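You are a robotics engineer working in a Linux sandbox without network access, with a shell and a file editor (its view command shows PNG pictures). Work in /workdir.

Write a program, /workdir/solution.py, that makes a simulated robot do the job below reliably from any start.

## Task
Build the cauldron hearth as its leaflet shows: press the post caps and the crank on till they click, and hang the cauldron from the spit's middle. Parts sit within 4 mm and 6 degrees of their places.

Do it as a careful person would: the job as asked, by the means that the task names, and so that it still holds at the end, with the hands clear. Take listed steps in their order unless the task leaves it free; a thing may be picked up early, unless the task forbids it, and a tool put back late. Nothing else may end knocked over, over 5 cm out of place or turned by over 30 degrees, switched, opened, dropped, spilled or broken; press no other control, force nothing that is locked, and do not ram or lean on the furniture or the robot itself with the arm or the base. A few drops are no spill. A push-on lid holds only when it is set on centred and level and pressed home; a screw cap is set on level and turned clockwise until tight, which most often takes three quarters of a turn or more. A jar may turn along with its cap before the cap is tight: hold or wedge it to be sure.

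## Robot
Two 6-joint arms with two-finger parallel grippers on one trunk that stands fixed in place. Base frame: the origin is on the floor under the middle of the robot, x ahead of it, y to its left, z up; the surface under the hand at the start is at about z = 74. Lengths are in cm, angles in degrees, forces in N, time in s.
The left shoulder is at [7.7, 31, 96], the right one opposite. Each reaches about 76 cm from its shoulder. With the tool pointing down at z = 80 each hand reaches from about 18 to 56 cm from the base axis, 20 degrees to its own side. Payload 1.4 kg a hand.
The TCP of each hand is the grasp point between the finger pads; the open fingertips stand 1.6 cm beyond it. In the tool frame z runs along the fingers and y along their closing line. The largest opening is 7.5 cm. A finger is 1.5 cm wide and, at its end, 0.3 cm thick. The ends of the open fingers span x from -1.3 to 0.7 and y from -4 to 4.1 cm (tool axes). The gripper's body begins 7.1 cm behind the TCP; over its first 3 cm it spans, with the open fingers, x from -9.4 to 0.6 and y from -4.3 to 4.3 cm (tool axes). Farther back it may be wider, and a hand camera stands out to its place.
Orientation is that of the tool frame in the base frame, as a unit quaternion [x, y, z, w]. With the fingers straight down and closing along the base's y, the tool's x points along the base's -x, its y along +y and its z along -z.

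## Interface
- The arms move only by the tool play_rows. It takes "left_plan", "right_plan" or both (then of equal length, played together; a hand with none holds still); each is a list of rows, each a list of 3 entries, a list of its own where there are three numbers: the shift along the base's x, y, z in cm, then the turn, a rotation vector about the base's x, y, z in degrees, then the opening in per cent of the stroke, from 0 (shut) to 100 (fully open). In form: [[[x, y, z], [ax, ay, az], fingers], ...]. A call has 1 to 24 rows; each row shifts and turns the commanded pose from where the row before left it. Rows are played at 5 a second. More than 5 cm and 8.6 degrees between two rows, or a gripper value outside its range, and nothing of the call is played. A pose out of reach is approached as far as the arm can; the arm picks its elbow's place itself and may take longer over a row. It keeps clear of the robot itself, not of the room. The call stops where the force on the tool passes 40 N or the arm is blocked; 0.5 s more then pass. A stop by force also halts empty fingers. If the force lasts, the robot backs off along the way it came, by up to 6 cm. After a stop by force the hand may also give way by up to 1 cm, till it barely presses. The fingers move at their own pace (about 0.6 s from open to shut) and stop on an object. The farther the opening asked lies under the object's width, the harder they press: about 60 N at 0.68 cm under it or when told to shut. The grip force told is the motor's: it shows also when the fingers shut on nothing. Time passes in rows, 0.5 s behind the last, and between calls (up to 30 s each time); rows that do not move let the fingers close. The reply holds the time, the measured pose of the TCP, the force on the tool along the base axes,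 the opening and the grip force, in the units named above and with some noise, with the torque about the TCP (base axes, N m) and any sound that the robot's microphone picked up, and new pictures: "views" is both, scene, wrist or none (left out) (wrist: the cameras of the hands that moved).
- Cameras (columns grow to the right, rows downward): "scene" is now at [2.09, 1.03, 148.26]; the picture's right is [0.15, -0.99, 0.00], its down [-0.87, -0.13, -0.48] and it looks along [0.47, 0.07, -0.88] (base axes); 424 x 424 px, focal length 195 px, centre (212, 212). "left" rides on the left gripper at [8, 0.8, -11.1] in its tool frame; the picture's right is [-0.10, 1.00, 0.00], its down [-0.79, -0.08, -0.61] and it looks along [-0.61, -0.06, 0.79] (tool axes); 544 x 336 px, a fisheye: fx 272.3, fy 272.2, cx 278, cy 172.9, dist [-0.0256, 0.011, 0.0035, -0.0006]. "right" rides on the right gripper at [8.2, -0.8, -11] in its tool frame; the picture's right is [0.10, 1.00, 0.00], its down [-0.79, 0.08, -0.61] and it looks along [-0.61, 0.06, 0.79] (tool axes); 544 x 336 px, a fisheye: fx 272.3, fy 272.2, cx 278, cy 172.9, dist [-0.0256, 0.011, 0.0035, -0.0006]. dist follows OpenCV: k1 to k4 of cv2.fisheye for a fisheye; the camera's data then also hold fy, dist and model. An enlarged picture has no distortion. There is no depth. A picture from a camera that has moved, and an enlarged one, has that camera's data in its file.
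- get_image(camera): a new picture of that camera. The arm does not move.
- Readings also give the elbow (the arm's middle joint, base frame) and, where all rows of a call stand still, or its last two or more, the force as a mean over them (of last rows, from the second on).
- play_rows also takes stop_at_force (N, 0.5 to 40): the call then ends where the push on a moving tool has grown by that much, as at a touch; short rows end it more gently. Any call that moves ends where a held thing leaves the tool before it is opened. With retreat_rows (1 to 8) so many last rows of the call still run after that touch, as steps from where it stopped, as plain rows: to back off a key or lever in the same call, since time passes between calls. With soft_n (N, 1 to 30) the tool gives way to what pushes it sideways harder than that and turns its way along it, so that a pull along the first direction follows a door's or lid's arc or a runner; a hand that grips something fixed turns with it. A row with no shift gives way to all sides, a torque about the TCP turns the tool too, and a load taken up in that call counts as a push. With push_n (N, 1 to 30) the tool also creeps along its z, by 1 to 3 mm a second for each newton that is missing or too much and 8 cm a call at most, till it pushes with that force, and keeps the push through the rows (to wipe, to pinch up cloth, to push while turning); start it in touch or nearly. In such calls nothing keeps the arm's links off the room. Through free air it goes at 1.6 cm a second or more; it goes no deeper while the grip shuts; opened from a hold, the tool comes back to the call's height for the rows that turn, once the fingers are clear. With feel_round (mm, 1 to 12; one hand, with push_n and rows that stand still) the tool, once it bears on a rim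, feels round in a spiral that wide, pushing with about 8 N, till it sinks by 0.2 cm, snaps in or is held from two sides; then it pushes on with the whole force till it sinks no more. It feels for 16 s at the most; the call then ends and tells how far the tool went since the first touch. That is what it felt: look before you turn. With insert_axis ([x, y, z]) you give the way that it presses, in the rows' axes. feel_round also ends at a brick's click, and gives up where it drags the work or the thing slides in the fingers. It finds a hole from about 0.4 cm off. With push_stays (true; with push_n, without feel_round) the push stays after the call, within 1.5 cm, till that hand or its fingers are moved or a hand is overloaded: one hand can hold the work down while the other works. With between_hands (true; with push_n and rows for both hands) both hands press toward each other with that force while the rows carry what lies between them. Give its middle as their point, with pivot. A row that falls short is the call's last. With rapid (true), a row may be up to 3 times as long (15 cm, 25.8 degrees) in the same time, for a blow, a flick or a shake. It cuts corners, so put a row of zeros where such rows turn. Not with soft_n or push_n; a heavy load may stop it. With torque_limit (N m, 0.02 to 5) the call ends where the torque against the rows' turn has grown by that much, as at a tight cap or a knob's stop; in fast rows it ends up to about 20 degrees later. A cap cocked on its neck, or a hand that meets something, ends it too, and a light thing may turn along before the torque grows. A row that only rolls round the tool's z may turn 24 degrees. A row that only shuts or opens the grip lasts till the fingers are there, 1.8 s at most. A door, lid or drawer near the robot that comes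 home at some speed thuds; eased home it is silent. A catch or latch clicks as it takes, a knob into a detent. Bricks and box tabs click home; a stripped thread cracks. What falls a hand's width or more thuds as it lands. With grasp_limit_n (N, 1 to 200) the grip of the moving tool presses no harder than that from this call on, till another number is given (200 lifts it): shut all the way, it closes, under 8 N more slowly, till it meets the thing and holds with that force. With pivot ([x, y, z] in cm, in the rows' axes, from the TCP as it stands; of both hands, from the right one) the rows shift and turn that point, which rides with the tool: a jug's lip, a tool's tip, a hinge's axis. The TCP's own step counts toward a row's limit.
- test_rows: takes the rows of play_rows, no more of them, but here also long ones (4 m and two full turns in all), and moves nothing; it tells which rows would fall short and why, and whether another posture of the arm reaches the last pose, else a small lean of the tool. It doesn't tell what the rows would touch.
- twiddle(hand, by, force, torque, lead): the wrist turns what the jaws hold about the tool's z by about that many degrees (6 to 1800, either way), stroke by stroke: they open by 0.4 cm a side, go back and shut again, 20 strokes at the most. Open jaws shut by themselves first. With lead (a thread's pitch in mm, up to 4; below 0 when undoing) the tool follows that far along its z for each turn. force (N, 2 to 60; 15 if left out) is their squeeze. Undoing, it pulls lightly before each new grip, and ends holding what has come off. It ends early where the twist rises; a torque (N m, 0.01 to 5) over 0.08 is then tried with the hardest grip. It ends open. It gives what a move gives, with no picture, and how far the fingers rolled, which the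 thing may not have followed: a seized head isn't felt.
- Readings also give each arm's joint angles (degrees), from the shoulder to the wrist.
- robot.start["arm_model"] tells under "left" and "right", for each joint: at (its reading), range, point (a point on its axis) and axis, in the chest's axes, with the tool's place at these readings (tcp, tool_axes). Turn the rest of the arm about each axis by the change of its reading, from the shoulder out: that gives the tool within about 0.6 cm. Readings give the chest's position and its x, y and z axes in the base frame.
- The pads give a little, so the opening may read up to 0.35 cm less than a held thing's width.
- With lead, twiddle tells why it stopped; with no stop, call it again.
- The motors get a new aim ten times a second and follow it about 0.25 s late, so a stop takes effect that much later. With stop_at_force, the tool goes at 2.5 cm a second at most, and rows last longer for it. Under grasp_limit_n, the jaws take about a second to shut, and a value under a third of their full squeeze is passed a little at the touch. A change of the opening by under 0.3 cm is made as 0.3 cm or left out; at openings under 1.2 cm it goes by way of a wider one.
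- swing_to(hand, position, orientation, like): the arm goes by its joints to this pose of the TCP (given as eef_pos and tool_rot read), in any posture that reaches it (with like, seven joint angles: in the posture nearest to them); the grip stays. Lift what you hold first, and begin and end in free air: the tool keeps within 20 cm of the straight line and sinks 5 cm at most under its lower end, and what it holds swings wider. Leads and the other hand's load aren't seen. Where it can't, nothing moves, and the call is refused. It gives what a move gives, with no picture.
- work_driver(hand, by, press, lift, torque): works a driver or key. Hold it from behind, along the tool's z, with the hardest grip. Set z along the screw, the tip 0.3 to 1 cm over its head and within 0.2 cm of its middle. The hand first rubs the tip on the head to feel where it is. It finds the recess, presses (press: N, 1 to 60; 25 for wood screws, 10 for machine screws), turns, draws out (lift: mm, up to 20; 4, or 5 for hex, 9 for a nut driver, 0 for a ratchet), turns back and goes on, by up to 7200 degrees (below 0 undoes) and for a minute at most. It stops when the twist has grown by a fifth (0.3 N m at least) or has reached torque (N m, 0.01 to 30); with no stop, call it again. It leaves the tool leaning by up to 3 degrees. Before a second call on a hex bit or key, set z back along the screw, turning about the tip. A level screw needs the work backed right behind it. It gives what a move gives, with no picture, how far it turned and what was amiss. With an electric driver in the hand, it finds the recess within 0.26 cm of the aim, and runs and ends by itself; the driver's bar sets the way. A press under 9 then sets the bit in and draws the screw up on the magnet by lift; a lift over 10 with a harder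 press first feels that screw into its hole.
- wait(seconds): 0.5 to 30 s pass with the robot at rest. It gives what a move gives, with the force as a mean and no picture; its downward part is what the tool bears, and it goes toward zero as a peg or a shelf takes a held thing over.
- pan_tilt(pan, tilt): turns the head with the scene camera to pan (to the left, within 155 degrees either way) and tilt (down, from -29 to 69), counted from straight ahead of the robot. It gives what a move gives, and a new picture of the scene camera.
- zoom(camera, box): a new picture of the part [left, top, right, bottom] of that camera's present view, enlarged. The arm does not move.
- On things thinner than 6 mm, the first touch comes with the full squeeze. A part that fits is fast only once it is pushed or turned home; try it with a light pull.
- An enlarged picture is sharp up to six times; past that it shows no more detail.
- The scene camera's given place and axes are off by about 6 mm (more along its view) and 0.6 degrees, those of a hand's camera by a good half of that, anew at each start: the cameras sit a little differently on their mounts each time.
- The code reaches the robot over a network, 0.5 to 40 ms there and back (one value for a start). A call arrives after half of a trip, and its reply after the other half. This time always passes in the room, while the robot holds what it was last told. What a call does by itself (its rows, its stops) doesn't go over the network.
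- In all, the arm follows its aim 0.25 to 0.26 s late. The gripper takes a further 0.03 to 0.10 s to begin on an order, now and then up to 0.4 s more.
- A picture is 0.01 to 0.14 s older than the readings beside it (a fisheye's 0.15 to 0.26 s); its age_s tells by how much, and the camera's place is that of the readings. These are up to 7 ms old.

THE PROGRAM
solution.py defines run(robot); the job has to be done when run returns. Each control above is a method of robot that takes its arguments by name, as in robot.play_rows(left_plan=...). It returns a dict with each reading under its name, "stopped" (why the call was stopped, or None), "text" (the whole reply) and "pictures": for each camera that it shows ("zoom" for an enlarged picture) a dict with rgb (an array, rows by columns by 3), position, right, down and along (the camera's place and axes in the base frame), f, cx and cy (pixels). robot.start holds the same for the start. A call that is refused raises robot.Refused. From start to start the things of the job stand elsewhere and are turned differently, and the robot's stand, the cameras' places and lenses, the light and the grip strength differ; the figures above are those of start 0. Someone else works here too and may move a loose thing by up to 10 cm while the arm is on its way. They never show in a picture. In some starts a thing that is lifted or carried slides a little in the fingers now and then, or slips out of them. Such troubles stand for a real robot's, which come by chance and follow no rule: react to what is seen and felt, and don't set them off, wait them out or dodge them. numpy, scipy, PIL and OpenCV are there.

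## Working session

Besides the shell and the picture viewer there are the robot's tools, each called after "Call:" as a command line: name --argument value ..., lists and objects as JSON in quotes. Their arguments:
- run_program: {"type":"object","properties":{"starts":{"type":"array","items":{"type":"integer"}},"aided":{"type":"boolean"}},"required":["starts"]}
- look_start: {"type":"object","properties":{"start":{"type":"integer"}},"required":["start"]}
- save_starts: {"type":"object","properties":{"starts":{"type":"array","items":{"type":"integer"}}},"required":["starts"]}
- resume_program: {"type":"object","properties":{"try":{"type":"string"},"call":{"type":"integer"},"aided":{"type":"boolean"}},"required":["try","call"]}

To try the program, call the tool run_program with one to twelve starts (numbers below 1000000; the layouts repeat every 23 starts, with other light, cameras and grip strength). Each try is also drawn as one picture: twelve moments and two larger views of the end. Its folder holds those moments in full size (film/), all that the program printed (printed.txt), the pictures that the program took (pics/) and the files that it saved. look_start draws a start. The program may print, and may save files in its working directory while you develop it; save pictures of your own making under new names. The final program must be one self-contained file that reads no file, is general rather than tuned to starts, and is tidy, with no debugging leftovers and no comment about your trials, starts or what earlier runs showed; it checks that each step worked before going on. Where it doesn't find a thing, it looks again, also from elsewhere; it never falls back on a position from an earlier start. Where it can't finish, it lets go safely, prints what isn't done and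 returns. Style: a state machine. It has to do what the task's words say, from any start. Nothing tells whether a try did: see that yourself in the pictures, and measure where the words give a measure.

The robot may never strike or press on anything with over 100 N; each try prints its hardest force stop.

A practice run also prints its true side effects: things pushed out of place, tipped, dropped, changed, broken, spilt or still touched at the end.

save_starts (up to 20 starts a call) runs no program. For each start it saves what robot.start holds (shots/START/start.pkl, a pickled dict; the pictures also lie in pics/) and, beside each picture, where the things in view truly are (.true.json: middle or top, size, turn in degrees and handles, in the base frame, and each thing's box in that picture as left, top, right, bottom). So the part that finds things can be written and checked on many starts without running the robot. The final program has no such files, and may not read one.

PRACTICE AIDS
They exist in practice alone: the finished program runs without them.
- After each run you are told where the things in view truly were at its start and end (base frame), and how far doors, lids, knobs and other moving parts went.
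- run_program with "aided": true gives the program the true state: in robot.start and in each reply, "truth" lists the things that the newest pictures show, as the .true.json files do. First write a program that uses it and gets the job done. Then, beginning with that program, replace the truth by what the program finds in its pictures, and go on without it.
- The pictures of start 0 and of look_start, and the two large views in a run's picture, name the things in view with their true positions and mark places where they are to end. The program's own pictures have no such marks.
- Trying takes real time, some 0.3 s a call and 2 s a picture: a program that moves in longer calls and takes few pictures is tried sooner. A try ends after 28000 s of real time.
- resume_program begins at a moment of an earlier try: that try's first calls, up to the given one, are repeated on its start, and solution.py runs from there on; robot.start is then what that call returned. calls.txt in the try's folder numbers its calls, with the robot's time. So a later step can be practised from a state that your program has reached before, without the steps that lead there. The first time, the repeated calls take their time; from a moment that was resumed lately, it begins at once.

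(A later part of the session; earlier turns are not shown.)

```bash
cd /workdir && wc -l src/*.py && cat src/80_job.py
```

```text
    11 src/00_head.py
   263 src/10_geometry.py
   292 src/20_vision.py
    95 src/25_colour.py
   226 src/30_kit.py
   296 src/35_world.py
   162 src/40_kinematics.py
    53 src/45_hand.py
   133 src/50_space.py
   132 src/55_grips.py
   308 src/60_arm.py
   226 src/65_seats.py
    76 src/68_plan.py
   135 src/70_search.py
   488 src/80_job.py
  2896 total
# ---------------------------------------------------------------- the job

SQUEEZE, LEAN, MOST_SETBACKS = 45, 14, 8


class Job:
    """The state machine: each state is a method that returns the next one."""

    def __init__(self, robot):
        self.world = World(make_kinds())
        self.arms = [Arm(robot, self.world, name) for name in ("left", "right")]
        self.arms[0].other, self.arms[1].other = self.arms[::-1]
        self.finder = Finder(robot, self.world, self.arms)
        self.seats = make_seats(self.world)
        self.seat, self.arm = self.seats[0], self.arms[0]
        self.part = self.anchor = self.passing = self.clearing = None
        self.barred, self.tries = [], 0

    def run(self, state):
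        while state:
            try:
                state = state()
            except Setback as setback:
                print("setback:", setback)
                self.seat.setbacks += 1
                state = self.recover if self.seat.setbacks < MOST_SETBACKS + 4 else self.give_up

    # -- taking stock

    def survey(self):
        if not self.finder.survey():
            raise Setback("the slab isn't to be found")
        return self.calibrate

    def calibrate(self):
        for arm in self.arms:
            arm.other.park()
            if not arm.calibrate():
                raise Setback(f"the {arm.name} hand doesn't see the slab")
        self.finder.surveyed = True
        return self.inspect

    def inspect(self):
        loose = [part for part in self.world.parts if not part.sure]
        for part in sorted(loose, key=lambda p: (not p.found, p.middle[1])):
            self.finder.find(part)
        return self.choose

    def choose(self):
        empty = [seat for seat in self.seats if not seat.part]
        if not empty:
            return self.plumb
        self.seat = empty[0]
        spare = [p for p in self.world.parts if p.kind is self.seat.kind and not p.seat]
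        self.part = min(spare, key=lambda p: (not p.found, np.linalg.norm(p.middle - self.seat.T[:3, 3])))
        if not self.part.sure and not self.finder.find(self.part):
            raise Setback(f"the {self.part.kind.name} isn't to be found")
        placed = self.seat.holds(self.part) and (self.seat.clicked or not self.seat.clicks)
        return self.check if placed else self.pick

    # -- taking a part

    def close_in(self, arm, part, grips, k, twin):
        """Go to a part, watching it, and shut the fingers on it."""
        grip, width = grips.poses[k, twin], grips.widths[k]
        arm.open(width + TAKE_SLACK)
        arm.travel(part.T @ grip @ shift(0, 0, -grips.stand_offs[k]))
        arm.sight([part], guesses=part.kind.spun(part.T))
        arm.grip = (width, grips.stand_offs[k])
        arm.glide(part.T @ grip @ shift(0, 0, -grips.stand_offs[k]), part.T @ grip @ shift(0, 0, -2))
        arm.sight([part])
        arm.settle(part.T @ grip @ shift(0, 0, -1.5), within=0.15)
        arm.settle(part.T @ grip, within=0.2, stop_at_force=10)
        arm.open(0, grasp_limit_n=SQUEEZE)
        arm.play([], 3)
        if arm.is_empty() or arm.width > width + 0.3:
            part.sure = False
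            raise Setback(f"the fingers missed the {part.kind.name}")

    def take(self, arm, grips, k, twin):
        """Grip the part; the fingers have drawn it into line with them."""
        part, grip = self.part, grips.poses[k, twin]
        self.close_in(arm, part, grips, k, twin)
        miss = twist(inverse(arm.hand.T) @ part.T @ grip, pose()) * (1, 0, 1, 0, 1, 0)
        part.parent, part.local = arm.hand, nudge(pose(), miss) @ inverse(grip)
        part.doubt = about(spread((0.15, 0.08, 0.15), 2), part.local[:3, 3])
        arm.other.held, arm.held, self.arm, self.tries = None, part, arm, 0
        self.world.clicked = False

    def let_go(self, arm):
        """Open a hand that has closed in on something, and draw it back."""
        if arm.grip:
            width, stand_off = arm.grip
            arm.relax()
            if arm.held:
                arm.held.attach(self.world.slab)
                arm.held.doubt = spread(0.15, min(2.5, 8 / arm.held.shape.radius))
            arm.held = None
            arm.open(max(width + LEAVE_SLACK, arm.width + 0.4))
            arm.grip = None
            arm.glide(arm.hand.T @ shift(0, 0, -stand_off), step=0.7)

    def lift(self, arm):
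        """Raise the part that was just taken; one that is caught is left where it is."""
        start = arm.hand.T
        with suppress(Setback):
            arm.glide(shift(0, 0, 3) @ start, step=0.6, stop_at_force=20)
        if gap(arm.hand.T, start)[0] < 1:
            self.let_go(arm)
            self.part.sure = False
            raise Setback(f"the {self.part.kind.name} doesn't come free")

    def pick(self):
        part, seat = self.part, self.seat
        plan = plan_pick(self.arms, part, seat, self.barred, False)
        if plan is None and all(np.isinf(pick_costs(arm, part).min()) for arm in self.arms):
            self.clearing = plan_clearing(self.arms, part)
            if self.clearing:
                return self.clear_away
        plan = plan or plan_pick(self.arms, part, seat, self.barred, True)
        if plan is None:
            part.sure = False
            raise Setback(f"no grip suits the {part.kind.name}")
        arm, k, twin = plan
        arm.other.park()
        self.barred.append(part.T @ part.kind.grips.poses[k, twin])
        self.take(arm, part.kind.grips, k, twin)
        if seat.has_entered(part) and not isinstance(seat, HookSeat):
            return self.steady if isinstance(seat, CrankSeat) else self.push
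        self.lift(arm)
        return self.carry

    def clear_away(self):
        """Take up a part that keeps the hands from the one whose turn it is."""
        self.part, arm, k, twin = self.clearing
        self.seat.setbacks += 1
        arm.other.park()
        self.take(arm, self.part.kind.grips, k, twin)
        self.tries = 2
        self.lift(arm)
        return self.set_down

    def present_grip(self):
        return Grips(self.part.kind, inverse(self.part.local)[None], np.array(self.arm.grip[:1]), np.zeros(1))

    def carry(self):
        arm, seat = self.arm, self.seat
        arm.sight([self.part], guesses=self.part.kind.spun(self.part.T))
        if not arm.holds_well():
            self.tries += 2
            raise Setback(f"the {self.part.kind.name} is slipping from the fingers")
        grips = self.present_grip()
        (cost,), (turned,), (twin,) = seat.costs(grips, Space(arm, alone=True, lenient=True))
        if cost > PASSING_COST + 8:
            takes = self.part.kind.grips
            costs = seat.costs(takes, Space(arm.other, [self.part], alone=True))[0] + takes.drawbacks
            self.passing = Handover(arm, grips, np.zeros(1), arm.other, takes, costs)
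            if self.passing.cost + PASSING_COST < cost:
                return self.hand_over
            if np.isinf(cost):
                self.tries += 2
                raise Setback(f"the {self.part.kind.name} can't be put on as it is held")
        seat.turn = turned
        arm.other.park()
        arm.travel(seat.course()[-1] @ grips.poses[0, twin])
        return {HookSeat: self.hang, CrankSeat: self.steady}.get(type(seat), self.insert)

    def hand_over(self):
        giver, passing = self.arm, self.passing
        giver.travel(passing.offer)
        giver.sight([self.part])
        self.part.doubt = spread(0.3, 1.5)
        self.take(giver.other, passing.takes, *passing.take)
        self.let_go(giver)
        giver.park()
        return self.carry

    def steady(self):
        """The free hand takes the spit by its knob, pointing along it as nearly as it can."""
        arm, (spit,), way = self.arm.other, self.seat.bases, self.seat.way
        grips = spit.kind.grips_at([((0, 0, 9.75), EY, 1.6, 0)])
        cost = grips.costs(Space(arm, [spit]), [spit.T], TAKE_SLACK) + grips.drawbacks[:, None]
        cost += 6 * (spit.T @ grips.poses)[..., :3, 2] @ way
        if np.isinf(cost.min()):
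            raise Setback("the spit's knob is out of reach")
        self.close_in(arm, spit, grips, *np.unravel_index(cost.argmin(), cost.shape))
        self.anchor = arm.hand.T
        return self.push if self.seat.has_entered(self.part) else self.insert

    # -- putting it on

    def aim(self, short, low=None, back=0.0):
        """The hand's pose that has the part so far short of its seat, perhaps leaning toward low and set back."""
        T = self.part.kind.nearest(self.seat.short(short), self.part.T)
        if low is not None:
            tip = carry(T, self.seat.tip)
            T = pose(turn(np.cross(low, self.seat.way), LEAN), tip - back * low) @ shift(-tip) @ T
        return T @ inverse(self.part.local)

    @property
    def tip(self):
        """The point of the part that meets the seat first, in the tool frame."""
        return carry(inverse(self.arm.hand.T) @ self.part.kind.nearest(self.part.T, self.seat.T), self.seat.tip)

    def left_to_go(self):
        return float(self.seat.miss(self.part)[0])

    def engaged(self):
        short, beside, _ = self.seat.miss(self.part)
        return short < self.seat.entry - self.seat.give and beside < 0.42

    def sight_seat(self):
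        point, bases = self.seat.watch()[0], self.seat.bases
        near = [p for p in self.world.parts if p.seat and p not in bases and np.linalg.norm(p.middle - point) < 4]
        before = self.part.local
        self.arm.sight([self.part] + bases + near, point)
        if self.part.kind.apart(before, self.part.local) > 1.5:
            raise Setback(f"the {self.part.kind.name} has slid in the fingers")

    def lows(self):
        """The sides toward which the part can lean at the opening, the best first."""
        lows = self.seat.lows @ self.seat.T[:3, :3].T
        if not len(lows):
            return []
        hands = np.array([self.aim(self.seat.depth - 0.2, low) for low in lows])
        cost = Space(self.arm, alone=True).cost(hands, self.arm.width, 0.3)
        cost -= 2 * np.abs(unit(lows) @ self.arm.hand.T[:3, 1])
        return [lows[i] for i in np.argsort(cost) if np.isfinite(cost[i])]

    def insert(self):
        """Find the opening; later attempts allow for the camera's having misjudged its distance."""
        arm, seat = self.arm, self.seat
        self.sight_seat()
        lows = self.lows()[:3] or [None]
        for attempt, depth_error in enumerate((0, 0, 0.15, -0.15, 0.3, -0.3)):
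            low = lows[attempt % len(lows)]
            arm.glide(self.aim(seat.depth + 1.3, low, 1))
            sight_line = unit(seat.watch()[0] - carry(arm.hand.T, arm.calibration.mount[:3, 3]))
            aside = shift(depth_error * np.cross(seat.way, np.cross(sight_line, seat.way)))
            for short in (0.7, 0.4):
                self.sight_seat()
                arm.settle(aside @ self.aim(seat.depth + short, low, 1), self.tip, 0.06 if low is None else 0.1, seat.way)
            if low is None:
                self.slip_in(aside, 40 * attempt)
            else:
                self.lean_in(aside, low)
            if self.engaged():
                return self.push
            arm.relax()
            arm.glide(shift(-seat.way) @ arm.hand.T)
            self.sight_seat()
        raise Setback(f"the {self.part.kind.name} doesn't go in")

    def slip_in(self, aside, phase):
        """Go straight in; if the part is held up, rub it to and fro."""
        arm, way = self.arm, self.seat.way
        inside = aside @ self.aim(max(self.seat.depth - 0.7, 0) - self.seat.give)
        arm.bear(self.tip, (inside, 0.5 * way, 5 + int(5 * self.seat.give)))
        sides = circle(2.0, 0, 5, phase=phase)[[0, 2, 4, 1, 3]] @ turn_onto(EZ, way).T
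        for side in [0 * way, *sides]:
            if not self.engaged():
                arm.bear(self.tip, (inside, way + side, 2), (inside, way, 2))

    def lean_in(self, aside, low):
        """Dip the low edge into the opening, slide it up to the wall and stand the part upright."""
        arm, depth, way = self.arm, self.seat.depth, self.seat.way
        side, across = unit(low), unit(np.cross(way, low))
        dipped, leaning, upright, inside = aside @ [self.aim(depth, low, 1), self.aim(depth, low),
                                                    self.aim(depth - 0.3), self.aim(depth - 0.7)]
        arm.bear(self.tip, (dipped, 0, 2), (dipped, 2.5 * way, 2))
        arm.bear(self.tip, *[(leaning, 2.5 * way + push * side + rub * across, 2)
                             for push, rub in ((1.5, 0), (2.5, 1), (3, -1), (3, 1), (3, -1), (3, 0))])
        arm.bear(self.tip, (upright, 3.5 * way + 1.5 * side, 8), (inside, 2.5 * way, 3))

    def push(self):
        """Take the part down to its seat."""
        arm, seat = self.arm, self.seat
        while self.left_to_go() > 0.6 - seat.give:
            before = self.left_to_go()
            arm.bear(self.tip, (self.aim(before - 0.5), 0.5 * seat.push * seat.way, 3))
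            if before - self.left_to_go() < 0.15:
                break
        if not seat.give:
            arm.bear(self.tip, (self.aim(max(self.left_to_go() - 0.6, 0)), 0, 3))
            self.sight_seat()
            if seat.miss(self.part)[1] > 0.42:
                raise Setback(f"the {self.part.kind.name} has gone past its opening")
        if isinstance(seat, LogSeat):
            arm.settle(self.aim(0.1), self.tip, 0.08, seat.way)
            return self.release
        home = self.aim(max(self.left_to_go() - 0.6, -seat.give))
        arm.bear(self.tip, (home, 0, 2), (home, seat.push * seat.way, 2))
        if seat.give:
            arm.bear(self.tip, (self.aim(min(self.left_to_go() + 0.5, max(self.left_to_go(), 0))), 0, 3))
        return self.press if seat.clicks else self.release

    def press(self):
        """Push harder and harder till the part clicks, then ease off."""
        arm, seat = self.arm, self.seat
        force, most = 2, min(arm.chain.strength(arm.q, seat.T[:3, 3], seat.way), HARDEST_PUSH)
        while force < most and not self.world.clicked:
            force = min(force + 2, most)
            self.bear_on(force, force + 1)
        seat.presses += 1
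        seat.clicked |= self.world.clicked
        for force in np.arange(force - 2, -3, -3):
            self.bear_on(max(force, 0), max(force - 1, 0))
        return self.release

    def bear_on(self, force, against):
        """Push the part along its way; a hand on the spit's knob pushes against it."""
        arm, other, way = self.arm, self.arm.other, self.seat.way
        arm.bear(self.tip, (self.aim(self.left_to_go()), force * way, 2))
        if other.grip:
            yielded = way * (twist(other.hand.T, self.anchor)[:3] @ way)
            other.bear((0, 0, 0.6), (shift(yielded) @ self.anchor, -against * way - EZ, 2))

    def swing(self):
        """Turn the crank, which is on, till it hangs down."""
        arm, part, grips = self.arm, self.part, self.part.kind.grips
        space = Space(arm, [part])
        for share in (1, 0.5, 0.25):
            arc = self.seat.arc(part, share)
            cost = np.maximum(grips.costs(space, arc, TAKE_SLACK), grips.costs(space, arc[-1:], LEAVE_SLACK))[:, 0]
            if np.isfinite(cost.min()):
                self.take(arm, grips, (cost + np.abs(grips.drawbacks - 1)).argmin(), 0)
                self.sight_seat()
                arm.glide(*[T @ inverse(part.local) for T in self.seat.arc(part, share)[1:]], step=0.6)
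                return self.release
        raise Setback("the crank can't be turned")

    def hang(self):
        """Let the cauldron down beside the spit, and bring its hook round it."""
        for k in range(len(self.seat.COURSE) - 2, -1, -1):
            self.arm.glide(self.seat.course()[k] @ inverse(self.part.local), step=0.6, stop_at_force=12)
            self.sight_seat()
        self.arm.settle(self.seat.course()[0] @ inverse(self.part.local), self.tip, 0.1, self.seat.way)
        return self.release

    def release(self):
        self.let_go(self.arm)
        if self.arm.other.grip:
            self.let_go(self.arm.other)
            self.arm.other.park()
        return self.check

    def check(self):
        seat, part = self.seat, self.part
        near = np.linalg.norm(self.arm.hand.T[:3, 3] - part.middle) < 15
        if not self.finder.confirm(seat, part, 0.3, self.arm if near else None):
            seat.clicked = False
            raise Setback(f"the {part.kind.name} doesn't sit right")
        if seat.clicks and not seat.clicked and seat.presses < 3:
            raise Setback(f"the {part.kind.name} hasn't clicked")
        if isinstance(seat, CrankSeat):
            seat.turn, seat.clicked = 0, True
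            if seat.miss(part)[2] > 3.5 and seat.adjustments < 6:
                seat.adjustments += 1
                return self.swing
        seat.rest(part)
        seat.part, part.seat, self.barred = part, seat, []
        return self.choose

    # -- setbacks and the end

    def recover(self):
        """After a setback, get the hands free of the work and see what is left to go on with."""
        arm, part, seat = self.arm, self.part, self.seat
        self.tries += 1
        while arm.effort.any() or arm.other.effort.any():
            max(self.arms, key=lambda a: np.linalg.norm(a.effort)).relax(4)
        if arm.held:
            arm.play([], 3)
            if arm.is_empty():
                part.attach(self.world.slab)
                part.found = part.sure = False
                arm.held = None
        if arm.held and (seat.clicked or seat.clicks and self.world.clicked):
            seat.clicked = True
            return self.release
        self.let_go(arm.other)
        if not arm.held:
            self.let_go(arm)
            if not self.finder.surveyed:
                return self.survey if seat.setbacks < 3 else self.finish
            self.gauge_posts()
            return self.choose if seat.setbacks < MOST_SETBACKS else self.finish
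        arm.relax()
        short, beside, _ = seat.miss(part)
        if isinstance(seat, HookSeat):
            course = seat.course()
            k = np.argmin([part.kind.apart(T, part.T) for T in course])
            if part.kind.apart(course[k], part.T) < 1.5:
                arm.glide(*[T @ inverse(part.local) for T in course[k:]], step=0.5)
        elif short < seat.depth + 1 and beside < 1:
            arm.glide(shift((short - seat.depth - 1.5) * seat.way) @ arm.hand.T, step=0.4, stop_at_force=15)
        return self.carry if self.tries < 2 and seat.setbacks < MOST_SETBACKS else self.set_down

    def set_down(self):
        """Lay the held part on a free spot, to take it anew or to leave it there."""
        arm, part = self.arm, self.part
        arm.sees([part])
        T = plan_set_down(arm, next(seat for seat in self.seats if seat.kind is part.kind and not seat.part))
        if T is None:
            raise Setback(f"there is no room to set the {part.kind.name} down")
        lying = T @ part.local
        arm.other.park()
        arm.travel(shift(0, 0, 3) @ T)
        if arm.sees([part]) and part.kind.apart(lying, T @ part.local) < 1.5:
            T = lying @ inverse(part.local)
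        T = shift(0, 0, -arm.aloft(T[None])[0]) @ T
        arm.glide(shift(0, 0, 0.5) @ T)
        arm.bear(carry(part.local, part.shape.centre), (T, -1.5 * EZ, 4))
        self.let_go(arm)
        part.found, part.sure = True, False
        return self.choose if self.seat.setbacks < MOST_SETBACKS else self.finish

    def gauge_posts(self):
        """See how the posts stand, and with them all that they bear."""
        for seat in self.seats:
            if seat.part and isinstance(seat, PostSeat):
                with suppress(Setback):
                    self.finder.gauge(seat)
            if seat.part:
                seat.rest(seat.part)

    def plumb(self):
        self.gauge_posts()
        for self.seat in self.seats:
            if isinstance(self.seat.base, PostSeat) and self.seat.base.slant and self.seat.adjustments < 3:
                return self.straighten
        return self.review

    def straighten(self):
        """Draw a post upright by its cap."""
        seat, cap, grips = self.seat, self.seat.part, self.seat.kind.grips
        self.part, seat.clicked = cap, True
        seat.adjustments += 1
        costs = np.array([grips.costs(Space(arm, [cap], alone=True), [cap.T], TAKE_SLACK) for arm in self.arms])
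        costs += (grips.drawbacks + 20 * (np.abs(grips.poses[:, 0, 0, 1]) < 0.9))[:, None]
        if np.isfinite(costs.min()):
            i, k, twin = np.unravel_index(costs.argmin(), costs.shape)
            self.arms[i].other.park()
            self.take(self.arms[i], grips, k, twin)
            post, seat.base.slant = seat.base.part, 0.0
            post.T = post.kind.nearest(seat.base.T, post.T)
            self.arm.settle(self.aim(0), within=0.1, stop_at_force=10)
            self.let_go(self.arm)
        return self.plumb

    def review(self):
        """Look once more at every part that bears no other; one that has left its place has to be put on again."""
        bases = [base for seat in self.seats for base in seat.bases]
        for self.seat in self.seats:
            seat, part = self.seat, self.seat.part
            if part not in bases:
                seat.part = part.seat = None
                if not self.finder.confirm(seat, part, 0.4):
                    seat.clicked = False
                    raise Setback(f"the {part.kind.name} has left its place")
                if seat.miss(part)[2] > 5 and isinstance(seat, CrankSeat):
                    raise Setback("the crank has turned")
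                seat.rest(part)
                seat.part, part.seat = part, seat
        return self.finish

    def give_up(self):
        """Lower what a hand still holds till it touches something, and let go."""
        for arm in self.arms:
            with suppress(Setback):
                if arm.held:
                    T = arm.hand.T
                    arm.glide(shift(0, 0, -arm.aloft(T[None])[0]) @ T, step=0.4, stop_at_force=10)
            with suppress(Setback):
                self.let_go(arm)
        return self.finish

    def finish(self):
        for arm in self.arms:
            with suppress(Setback):
                arm.park()
        undone = [seat.kind.name for seat in self.seats if not seat.part]
        print("not done: " + ", ".join(undone) if undone else "the hearth is built")


def run(robot):
    job = Job(robot)
    job.run(job.survey)
```

```bash
cd /workdir && cat src/60_arm.py src/50_space.py
```

```text
# ---------------------------------------------------------------- the arms

class Setback(Exception):
    """A step went wrong; the job takes stock and tries again."""


def camera_pose(picture):
    axes = np.c_[picture["right"], picture["down"], picture["along"]]
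    return pose(Rotation.from_matrix(axes).as_matrix(), picture["position"])


# Where a camera looks, in the tool frame, to see past the fingers; and the ways the hand may be turned for it.
PAST_FINGERS = unit((-0.33, 0, 0.94))
GLANCES = np.array([aim(yaw, pitch, roll) for yaw in range(-140, 141, 20) for pitch in range(-15, 61, 15)
                    for roll in range(-30, 31, 15)])

# How far a part may slide in the fingers from one look to the next.
SLIDE = spread((0.1, 0.03, 0.1), (0.6, 1.5, 0.6))
# The share of what the last look told about the hand that the next one has to confirm.
FORGETTING = 0.35


class Arm:
    """One arm: where its hand truly is, what it has been told, and what it holds."""

    def __init__(self, robot, world, name):
        self.robot, self.world, self.name = robot, world, name
        self.side = 1 if name == "left" else -1
        self.chain = Chain(self.side)
        self.lens = {key: robot.start["pictures"][name][key] for key in ("f", "cx", "cy")}
        self.frame_size = np.array(np.shape(robot.start["pictures"][name]["rgb"])[1::-1])
        self.command = self.tool(robot.start)
        mount = inverse(self.command) @ camera_pose(robot.start["pictures"][name])
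        self.calibration = Calibration(self.chain, mount)
        self.bias, self.opening = pose(), STROKE
        self.sag, self.heading = np.zeros((2, 6))
        self.effort, self.contact = np.zeros((2, 3))
        self.held = self.other = self.grip = None
        self.read(robot.start)
        self.goal = self.q

    def tool(self, reply):
        return pose(Rotation.from_quat(reply[self.name + "_tool_rot"]).as_matrix(), reply[self.name + "_eef_pos"])

    def read(self, reply):
        self.reading, self.width = self.tool(reply), reply[self.name + "_width"]
        self.force = np.array(reply.get(self.name + "_mean force", reply[self.name + "_ft_force"]))
        self.q = self.chain.inverse(self.reading)
        self.hand = Frame(self.bias @ self.calibration.truth(self.q))
        if self.held:
            self.held.parent = self.hand

    def is_empty(self):
        """Whether the fingers have shut farther than what they were to grip would let them."""
        return self.width < max(self.grip[0] - 0.6, 0.15)

    def holds_well(self):
        """Whether the held part is as thick as the fingers stand open, some way in from the edges of their pads."""
        x, y, z = carry(self.held.local, self.held.shape.dots).T
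        y = y[(z < 1.45) & (x < 0.55) & (x > z - 2)]
        return len(y) > 0 and np.ptp(y) > self.width - 0.25

    def dots(self):
        links, sizes = arm_balls(self.chain, self.q[None])
        return ball_dots(np.r_[links[0], hand_centres(self.hand.T[None], self.width)[0]], np.r_[sizes, BALLS[:, 3]])

    def load(self):
        return carry(self.held.local, self.held.shape.dots[::6]) if self.held else None

    def aloft(self, T):
        """How high above the ground the hand and its load are in each of a stack of poses."""
        points = np.concatenate([hand_centres(T, self.width + LEAVE_SLACK), carry(T, self.load())], 1)
        return (points[..., 2] - self.world.level(points) - np.r_[BALLS[:, 3], 0 * self.load()[:, 0]]).min(1)

    def screens(self, margin):
        half = self.width / 2 + 0.1
        return [Frame(shift(0, y, 0), self.hand, shape, margin) for y, shape in zip((half, -half, 0), PIECES)]

    # -- moving

    def play(self, commands, rest=2, **options):
        """Play commanded poses and some rows at rest."""
        rows, percent = [], float(np.clip(100 * self.opening / STROKE, 0, 100))
        for T in list(commands) + [None] * rest:
            x = np.zeros(6) if T is None else twist(T, self.command)
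            self.command = nudge(self.command, x)
            n = int(max(np.linalg.norm(x[:3]) / 4.8, np.degrees(np.linalg.norm(x[3:])) / 8.3)) + 1
            rows += [[(x[:3] / n).tolist(), np.degrees(x[3:] / n).tolist(), percent]] * n
        for chunk in np.array_split(np.arange(len(rows)), (len(rows) + 23) // 24):
            reply = self.robot.play_rows(**{self.name + "_plan": [rows[i] for i in chunk]}, **options)
            self.read(reply)
            self.world.clicked |= "snap" in reply["text"] or "click" in reply["text"]
            if reply["stopped"] or "out of reach" in reply["text"]:
                self.start_afresh()
                raise Setback(reply["stopped"] or f"the {self.name} arm fell short")

    def start_afresh(self):
        """The robot has dropped part of what it was told: go on from where the arm is."""
        self.command, self.goal, self.effort = self.chain.forward(self.q + self.sag), self.q, np.zeros(3)

    def at_ease(self):
        """Learn each joint's sag from how it has followed its command, now that nothing touches the hand."""
        cm, degrees = gap(self.chain.forward(self.goal), self.reading)
        if cm > 2 or degrees > 5:
            self.start_afresh()
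        self.sag = np.clip(self.sag + 0.6 * (self.goal - self.q), -2, 2)
        self.goal, self.effort = self.q, np.zeros(3)

    def order(self, q, torques=0.0):
        """The command that takes the joints on to a posture, against their friction, if nothing is in the way."""
        if leeway(q) < -3:
            self.goal = self.q
            raise Setback("a pose is out of reach")
        self.heading = np.clip(self.heading + (q - self.goal) / 0.15, -1, 1)
        self.goal = q
        return self.chain.forward(q + self.sag + self.heading * DRAG + torques * GIVE)

    def line(self, poses, step):
        """Commands along straight lines through true poses."""
        commands = []
        for T in poses:
            start = self.bias @ self.calibration.truth(self.goal)
            x = twist(T, start)
            n = int(max(np.linalg.norm(x[:3]), np.degrees(np.linalg.norm(x[3:])) / 2.5) / step) + 1
            way = np.array([nudge(start, x * k / n) for k in range(1, n + 1)])
            commands += map(self.order, self.calibration.posture(inverse(self.bias) @ way))
        return commands

    def glide(self, *poses, step=1.0, **options):
        """Move straight through free air."""
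        self.play(self.line(poses, step), 3, **options)
        self.at_ease()

    def settle(self, T, point=(0, 0, 0), within=0.06, way=np.zeros(3), **options):
        """Glide to a pose, and again till a point of the tool is close enough to its place; less so along a way."""
        for allowance in (1, 1, 1, 1.3, 1.6, 2, 2.4, 2.8):
            self.glide(T, step=0.6, **options)
            miss = carry(self.hand.T, point) - carry(T, point)
            if np.linalg.norm(miss - 0.7 * way * (miss @ way)) < within * allowance:
                break

    def bear(self, point, *stages):
        """Work in touch. Each stage is a pose to aim at, the force with which a point of the tool
        is to bear on what it meets there, and the rows to take for it."""
        commands, start, effort = [], self.bias @ self.calibration.truth(self.goal), self.effort
        for T, force, rows in stages:
            for k in np.arange(1, rows + 1) / rows:
                q = self.calibration.posture(inverse(self.bias) @ nudge(start, k * twist(T, start)))
                commands.append(self.order(q, self.chain.torques(q, carry(T, point), (1 - k) * effort + k * force)))
            start, effort = T, force * np.ones(3)
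        self.effort, self.contact = effort, point
        self.play(commands, 3)

    def relax(self, by=np.inf):
        """Stay, and bear so many newtons less on whatever the hand meets."""
        force = np.linalg.norm(self.effort)
        self.bear(self.contact, (self.hand.T, unit(self.effort) * max(force - by, 0), 1 + int(min(force, by) / 4)))

    def travel(self, T, margin=2.0):
        """Go to a pose round whatever is in the way."""
        goal, space = self.calibration.posture(T), Space(self, floor=self.world.headroom())
        path = None
        for room in (margin, margin / 2) if leeway(goal) > -1 else ():
            path = space.route(goal, room) if path is None else path
        if path is None:
            raise Setback("no way leads there")
        self.bias = pose()
        self.play([self.order(q) for q in path])
        self.at_ease()

    def park(self, margin=2.5):
        T = pose(aim(20 * self.side), (26, 42 * self.side, 101))
        if gap(T, self.hand.T)[0] > 4:
            self.travel(T, margin)

    def open(self, width, **options):
        self.opening = min(width, STROKE)
        self.play([], 4, **options)

    # -- looking

    def look(self, point, radius):
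        """An enlarged picture of what lies within a radius of a point."""
        camera = Frame(self.calibration.mount, self.hand)
        x, y, z = d = carry(inverse(camera.T), point)
        f, off_axis = self.lens["f"], max(np.hypot(x, y), 1e-6)
        centre = np.array([self.lens["cx"], self.lens["cy"]]) + f * np.arctan2(off_axis, z) * d[:2] / off_axis
        half = int(np.clip(f * np.arctan2(radius, np.linalg.norm(d)), 50, 160))
        left, top = np.clip(centre, half, self.frame_size - half).astype(int) - half
        box = [int(v) for v in (left, top, left + 2 * half, top + 2 * half)]
        picture = self.robot.zoom(camera=self.name, box=box)["pictures"]["zoom"]
        view = View(self.name, picture, camera, self.screens(0.1) + self.other.screens(0.4))
        view.doubt = self.calibration.doubt(self.q)
        return view

    def viewpoints(self, point, distances, margin, but=()):
        """Poses from which the camera sees a point, the camera's places, and what speaks against each."""
        eye = self.calibration.mount[:3, 3]
        T = np.vstack([pose(GLANCES, point - GLANCES @ (eye + d * PAST_FINGERS)) for d in distances])
        space, eyes = Space(self, alone=True, floor=self.world.headroom()), carry(T, eye)
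        cost = space.cost(T, self.width, margin, self.load())
        live = np.isfinite(cost)
        cost[live] += 12 * Space(self, but, alone=True).screened(eyes[live], point, 1.5)
        cost[live] += np.abs(self.calibration.posture(T[live]) - self.q).max(1) / 100
        return T, eyes, cost + np.repeat(distances, len(GLANCES)) / 4

    def refine(self, views, parts):
        """Fit the hand and some parts to views just taken; gives the support of the slab and of each part."""
        view, things, bodies = views[0], self.world.things(), [self.world.slab] + parts
        self.hand.T = nudge(self.hand.T, FORGETTING * twist(self.calibration.truth(self.q), self.hand.T))
        free = [Free(self.hand, view.doubt)] + [Free(part, part.doubt) for part in parts]
        fits = []
        for shifted in (bodies, parts, []):
            farthest = 0
            for body, variable in zip(bodies, free):
                variable.reset()
                edges = Edges(view, body, things)
                if body in shifted and len(edges) > 25:
                    pixels = best_shift([edges], 0.5 * edges.scale())
                    take_shift([edges], pixels, variable)
                    farthest = max(farthest, np.linalg.norm(pixels))
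            edges = fit([(v, body) for body in bodies for v in views], free, things, (12, 8, 5, 3, 3))
            backing = [support([e for e in edges if e.body is body]) for body in bodies]
            worth = sum(backing) + backing[1] - 0.002 * sum(variable.surprise() for variable in free)
            fits.append((worth, backing, [(variable.frame.local, variable.covariance) for variable in free]))
            if farthest < 6:
                break
        _, backing, ((self.hand.local, _), *found) = max(fits, key=lambda f: f[0])
        self.bias = self.hand.T @ inverse(self.calibration.truth(self.q))
        for part, (part.local, covariance) in zip(parts, found):
            part.doubt = covariance + (about(SLIDE, part.local[:3, 3]) if part is self.held else spread(0.05, 0.3))
        return backing

    def refit(self, views, part, guesses, doubt):
        """Fit a part from each of several guesses at its pose and keep the best; gives its support.

        A pose counts less if little of the part would show in it, or if it is turned far from the first guess."""
        things, fits = self.world.things(), []
        for part.T in guesses:
            free = Free(part, doubt)
            edges = [Edges(views[-1], part, things)]
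            take_shift(edges, best_shift(edges, 27), free)
            edges = fit([(view, part) for view in views], [free], things, (12, 8, 5, 3), 150)
            fits.append((support(edges), sum(len(e) * e.step for e in edges), gap(part.T, guesses[0])[1],
                         part.local, free.covariance + spread(0.1, 1)))
        enough = max(f[1] for f in fits) / 2 + 1
        backing, _, _, part.local, part.doubt = max(fits, key=lambda f: f[0] * min(f[1] / enough, 1) - f[2] / 2500)
        return backing

    def regain(self, views, before):
        """Find the held part again after it has slid or swung far in the fingers; gives its support."""
        pad, down = shift(0, 0, 0.7), unit(-self.hand.T[2, :3] * (1, 0, 1))
        moves = [(degrees, outward * EZ) for degrees in (0, 7, -7, *range(15, 350, 15)) for outward in (0, 0.7)]
        moves += [(degrees, drop * down) for degrees in (0, 10, -10) for drop in (0.6, 1.2, 1.8, 2.4)]
        guesses = [self.hand.T @ pad @ pose(turn(EY, degrees), move) @ inverse(pad) @ before for degrees, move in moves]
        return self.refit(views, self.held, guesses, about(spread((0.4, 0.05, 0.4), (3, 6, 3)), before[:3, 3]))

    def measure(self, views, parts, guesses=()):
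        """Settle where some parts are, and the hand that sees them; tells whether the first of them is there."""
        part, before = parts[0], parts[0].local
        if len(guesses) > 1:
            self.refit(views, part, guesses, part.doubt)
        backing = self.refine(views, parts)[1]
        if backing < 0.63 and part is self.held:
            backing = self.regain(views, before)
        for seated in parts:
            if seated.seat:
                seated.seat.rest(seated)
        part.sure = backing > 0.45
        if not part.sure:
            part.local = before
        elif not part.seat:
            return not self.world.flips(part, views[-1:])
        return part.sure

    def sees(self, parts, point=None, guesses=()):
        """Look at a part, and at a point if that is away from it; tells whether it is about where it is thought to be."""
        part = parts[0]
        views = [self.look(part.middle, part.shape.radius + 1.5)]
        if point is not None and np.linalg.norm(point - part.middle) + part.shape.radius > 5:
            views.insert(0, self.look(point, 3.5))
        return self.measure(views, parts, guesses)

    def sight(self, parts, point=None, guesses=()):
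        if not self.sees(parts, point, guesses):
            raise Setback(f"the {parts[0].kind.name} isn't where it was")

    def calibrate(self):
        """Look at the slab from many postures and learn how the readings differ from the truth."""
        slab, calibration = self.world.slab, self.calibration
        for attempt in range(16):
            known = len(calibration.views)
            if known == 10:
                break
            margin = 5.0 if known < 2 else 3.0
            T, eyes, cost = self.viewpoints(slab.T[:3, 3], [self.world.rng.uniform(22, 28) + 3 * (known < 2)], margin)
            cost[(eyes - slab.T[:3, 3])[:, 2] < 15] = np.inf
            choice = self.world.rng.permutation(np.flatnonzero(cost < cost.min() + (0.3 if known < 2 else 2.5)))[:60]
            postures = calibration.posture(T[choice])
            news = [calibration.novelty(q) - np.abs(q - self.q).max() / 150 for q in postures]
            self.travel(T[choice[np.argmax(news)]], margin - 1)
            backing, camera, covariance = self.world.find_camera(self.look(slab.T[:3, 3], 12), known < 4)
            if backing > 0.75:
                calibration.learn(self.q, camera, covariance / 2)
                self.hand = Frame(calibration.truth(self.q))
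        return len(calibration.views) > 5


# ---------------------------------------------------------------- keeping clear

# The robot's base and chest, each as the x and z that it reaches to.
BODY, SHOULDER_RADIUS = ((16.5, 86.0), (7.0, 100.0)), 7.0
SPHERE = directions(20)


def ball_dots(centres, radii):
    return (centres[:, None] + radii[:, None, None] * SPHERE).reshape(-1, 3)


def off_body(chain, q, opening):
    """How far the robot, by its own readings, has the hand and the wrist from its body in a stack of postures."""
    links, sizes = arm_balls(chain, q)
    x, y, z = np.moveaxis(np.concatenate([hand_centres(chain.forward(q), opening), links[:, :-3]], 1), -1, 0)
    body = np.linalg.norm([x - chain.foot[0], y - chain.foot[1], np.maximum(z - chain.foot[2], 0)], axis=0) - SHOULDER_RADIUS
    for front, top in BODY:
        body = np.minimum(body, np.hypot(np.maximum(x - front, 0), np.maximum(z - top, 0)))
    return (body - np.r_[BALLS[:, 3], sizes[:-3]]).min(1)


def clearance(tree, centres, radii, limit):
    """How far the nearest ball of each row keeps from the tree's points, up to a limit."""
    room = np.full(len(centres), limit, float)
    for group in (radii < 0.8, radii >= 0.8):
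        if group.any() and len(centres):
            distance = tree.query(centres[:, group], distance_upper_bound=limit + radii[group].max())[0]
            room = np.minimum(room, (distance - radii[group]).min(1))
    return room


class Space:
    """The room that the table, the things on it, the robot's body and the other arm leave to one arm.

    A plan keeps a reserve of room and reach, which a lenient space gives up."""

    def __init__(self, arm, but=(), alone=False, floor=0.0, lenient=False):
        self.arm, self.world, self.floor, self.lenient = arm, arm.world, floor, lenient
        dots = [carry(b.T, b.shape.dots) for b in arm.world.things() if b not in but and b is not arm.held]
        self.tree = cKDTree(np.vstack(dots if alone else dots + [arm.other.dots()]))

    def room(self, T, q, opening, limit, load=None):
        """Clearance of the hand, the forearm and a load (points in the tool frame) in a stack of postures."""
        links, sizes = arm_balls(self.arm.chain, q)
        centres, radii = np.concatenate([hand_centres(T, opening), links], 1), np.r_[BALLS[:, 3], sizes]
        if load is not None:
            centres, radii = np.concatenate([centres, carry(T, load)], 1), np.r_[radii, np.full(len(load), 0.1)]
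        room = (centres[..., 2] - self.world.level(centres) - radii).min(1) - self.floor
        live = room > -0.4
        room[live] = np.minimum(room[live], clearance(self.tree, centres[live], radii, limit))
        return np.minimum(room, limit)

    def cost(self, T, opening, need, load=None):
        """What speaks against each of a stack of hand poses; infinite if out of reach or tighter than need."""
        q = self.arm.calibration.posture(T)
        spare = leeway(q)
        least_spare, least_room, least_off = (0.5, -0.25, 0.1) if self.lenient else (4, 0, 0.6)
        live = spare > least_spare
        opening = np.broadcast_to(opening, len(T))
        live[live] = off_body(self.arm.chain, q[live], opening[live]) > least_off
        room = self.room(T[live], q[live], opening[live], need + 1.2, load) - need
        cost = np.full(len(T), np.inf)
        cost[live] = 4 * np.exp(-np.maximum(room, 0) / 0.3) + 4 * np.exp(-spare[live] / 7)
        cost[live] += np.where(room < least_room, np.inf, 0)
        return cost

    def screened(self, eyes, point, skip):
        """Whether something stands in the line from each eye to a point, its last few centimetres aside."""
        to = eyes - point
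        steps = np.linspace(skip, np.linalg.norm(to, axis=1), 16).T
        return clearance(self.tree, point + unit(to)[:, None] * steps[..., None], np.zeros(16), 0.9) < 0.8

    def route(self, goal, margin):
        """Postures, one for each row, that lead from the present one to the goal; None if there are none."""
        arm, calibration, rng = self.arm, self.arm.calibration, self.world.rng
        load, opening = arm.load(), arm.width
        ends = np.array([arm.q, goal])
        places = calibration.truth(ends)
        tight = self.room(places, ends, opening, margin, load)
        least_off = min(off_body(arm.chain, ends, opening).min() - 0.1, 0.5)

        def spare(q):
            T = calibration.truth(q)
            away = np.linalg.norm(T[:, None, :3, 3] - places[:, :3, 3], axis=2)
            room = self.room(T, q, opening, margin + 1.5, load)
            need = np.minimum((tight - 0.1 - 0.2 * np.abs(tight) + 0.15 * away).min(1), margin)
            return np.minimum(room - need, off_body(arm.chain, q, opening) - least_off), room, T

        def leg(a, b):
            return np.linspace(a, b, int(np.abs(b - a).max() / 1.2) + 3)

        nodes = ends
        if spare(leg(*ends))[0].min() < 0:
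            T = calibration.truth(np.linspace(*ends, 5))
            moves = [(back, up, pull) for back in (0, 3, 7) for up in (0, 4, 9, 16, 23) for pull in (0, 8)]
            vias = [shift(-pull, 0, up) @ U @ shift(0, 0, -back) for U in T for back, up, pull in moves]
            vias += [nudge(vias[i], rng.normal(0, (5, 5, 4, 0.4, 0.4, 0.4))) for i in rng.integers(len(vias), size=60)]
            q = calibration.posture(np.array(vias))
            q = q[leeway(q) > 1]
            q = q[np.abs(q[:, None] - ends).max(2).min(1) > 1]
            nodes = np.vstack([ends, q[spare(q)[0] > 0.2]])
        marks = np.c_[nodes / 4, calibration.truth(nodes)[:, :3, 3]]
        length, tried = np.linalg.norm(marks[:, None] - marks, axis=2) + 2, set()
        while len(tried) < 500:
            before = dijkstra(length, indices=1, return_predecessors=True)[1]
            if before[0] < 0:
                return None
            path = [0]
            while path[-1] != 1:
                path.append(before[path[-1]])
            for a, b in zip(path, path[1:]):
                if (a, b) not in tried:
                    tried.add((a, b))
                    if spare(leg(nodes[a], nodes[b]))[0].min() < 0:
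                        length[a, b] = length[b, a] = 0
                        length[[a, b]] *= 1.02
                        length[:, [a, b]] *= 1.02
                        break
            else:
                return np.vstack([self.pace(q, *spare(q)[1:]) for q in map(leg, nodes[path], nodes[path[1:]])])
        return None

    @staticmethod
    def pace(q, room, T):
        """Thin a straight leg out to rows, the shorter the less room there is; it ends with a row at rest."""
        shifts = np.linalg.norm(np.diff(T[:, :3, 3], axis=0), axis=1)
        turns = np.degrees(Rotation.from_matrix(T[1:, :3, :3] @ T[:-1, :3, :3].swapaxes(1, 2)).magnitude())
        turns = np.maximum(turns, np.abs(np.diff(q, axis=0)).max(1))
        time = np.r_[0, np.cumsum(np.maximum(shifts, turns / 2) / np.clip(room[1:], 1.0, 3.2))]
        at = np.interp(np.linspace(0, time[-1], int(time[-1]) + 2), time, np.linspace(0, 1, len(q)))
        return q[0] + np.outer(np.r_[at[1:], 1], q[-1] - q[0])
```

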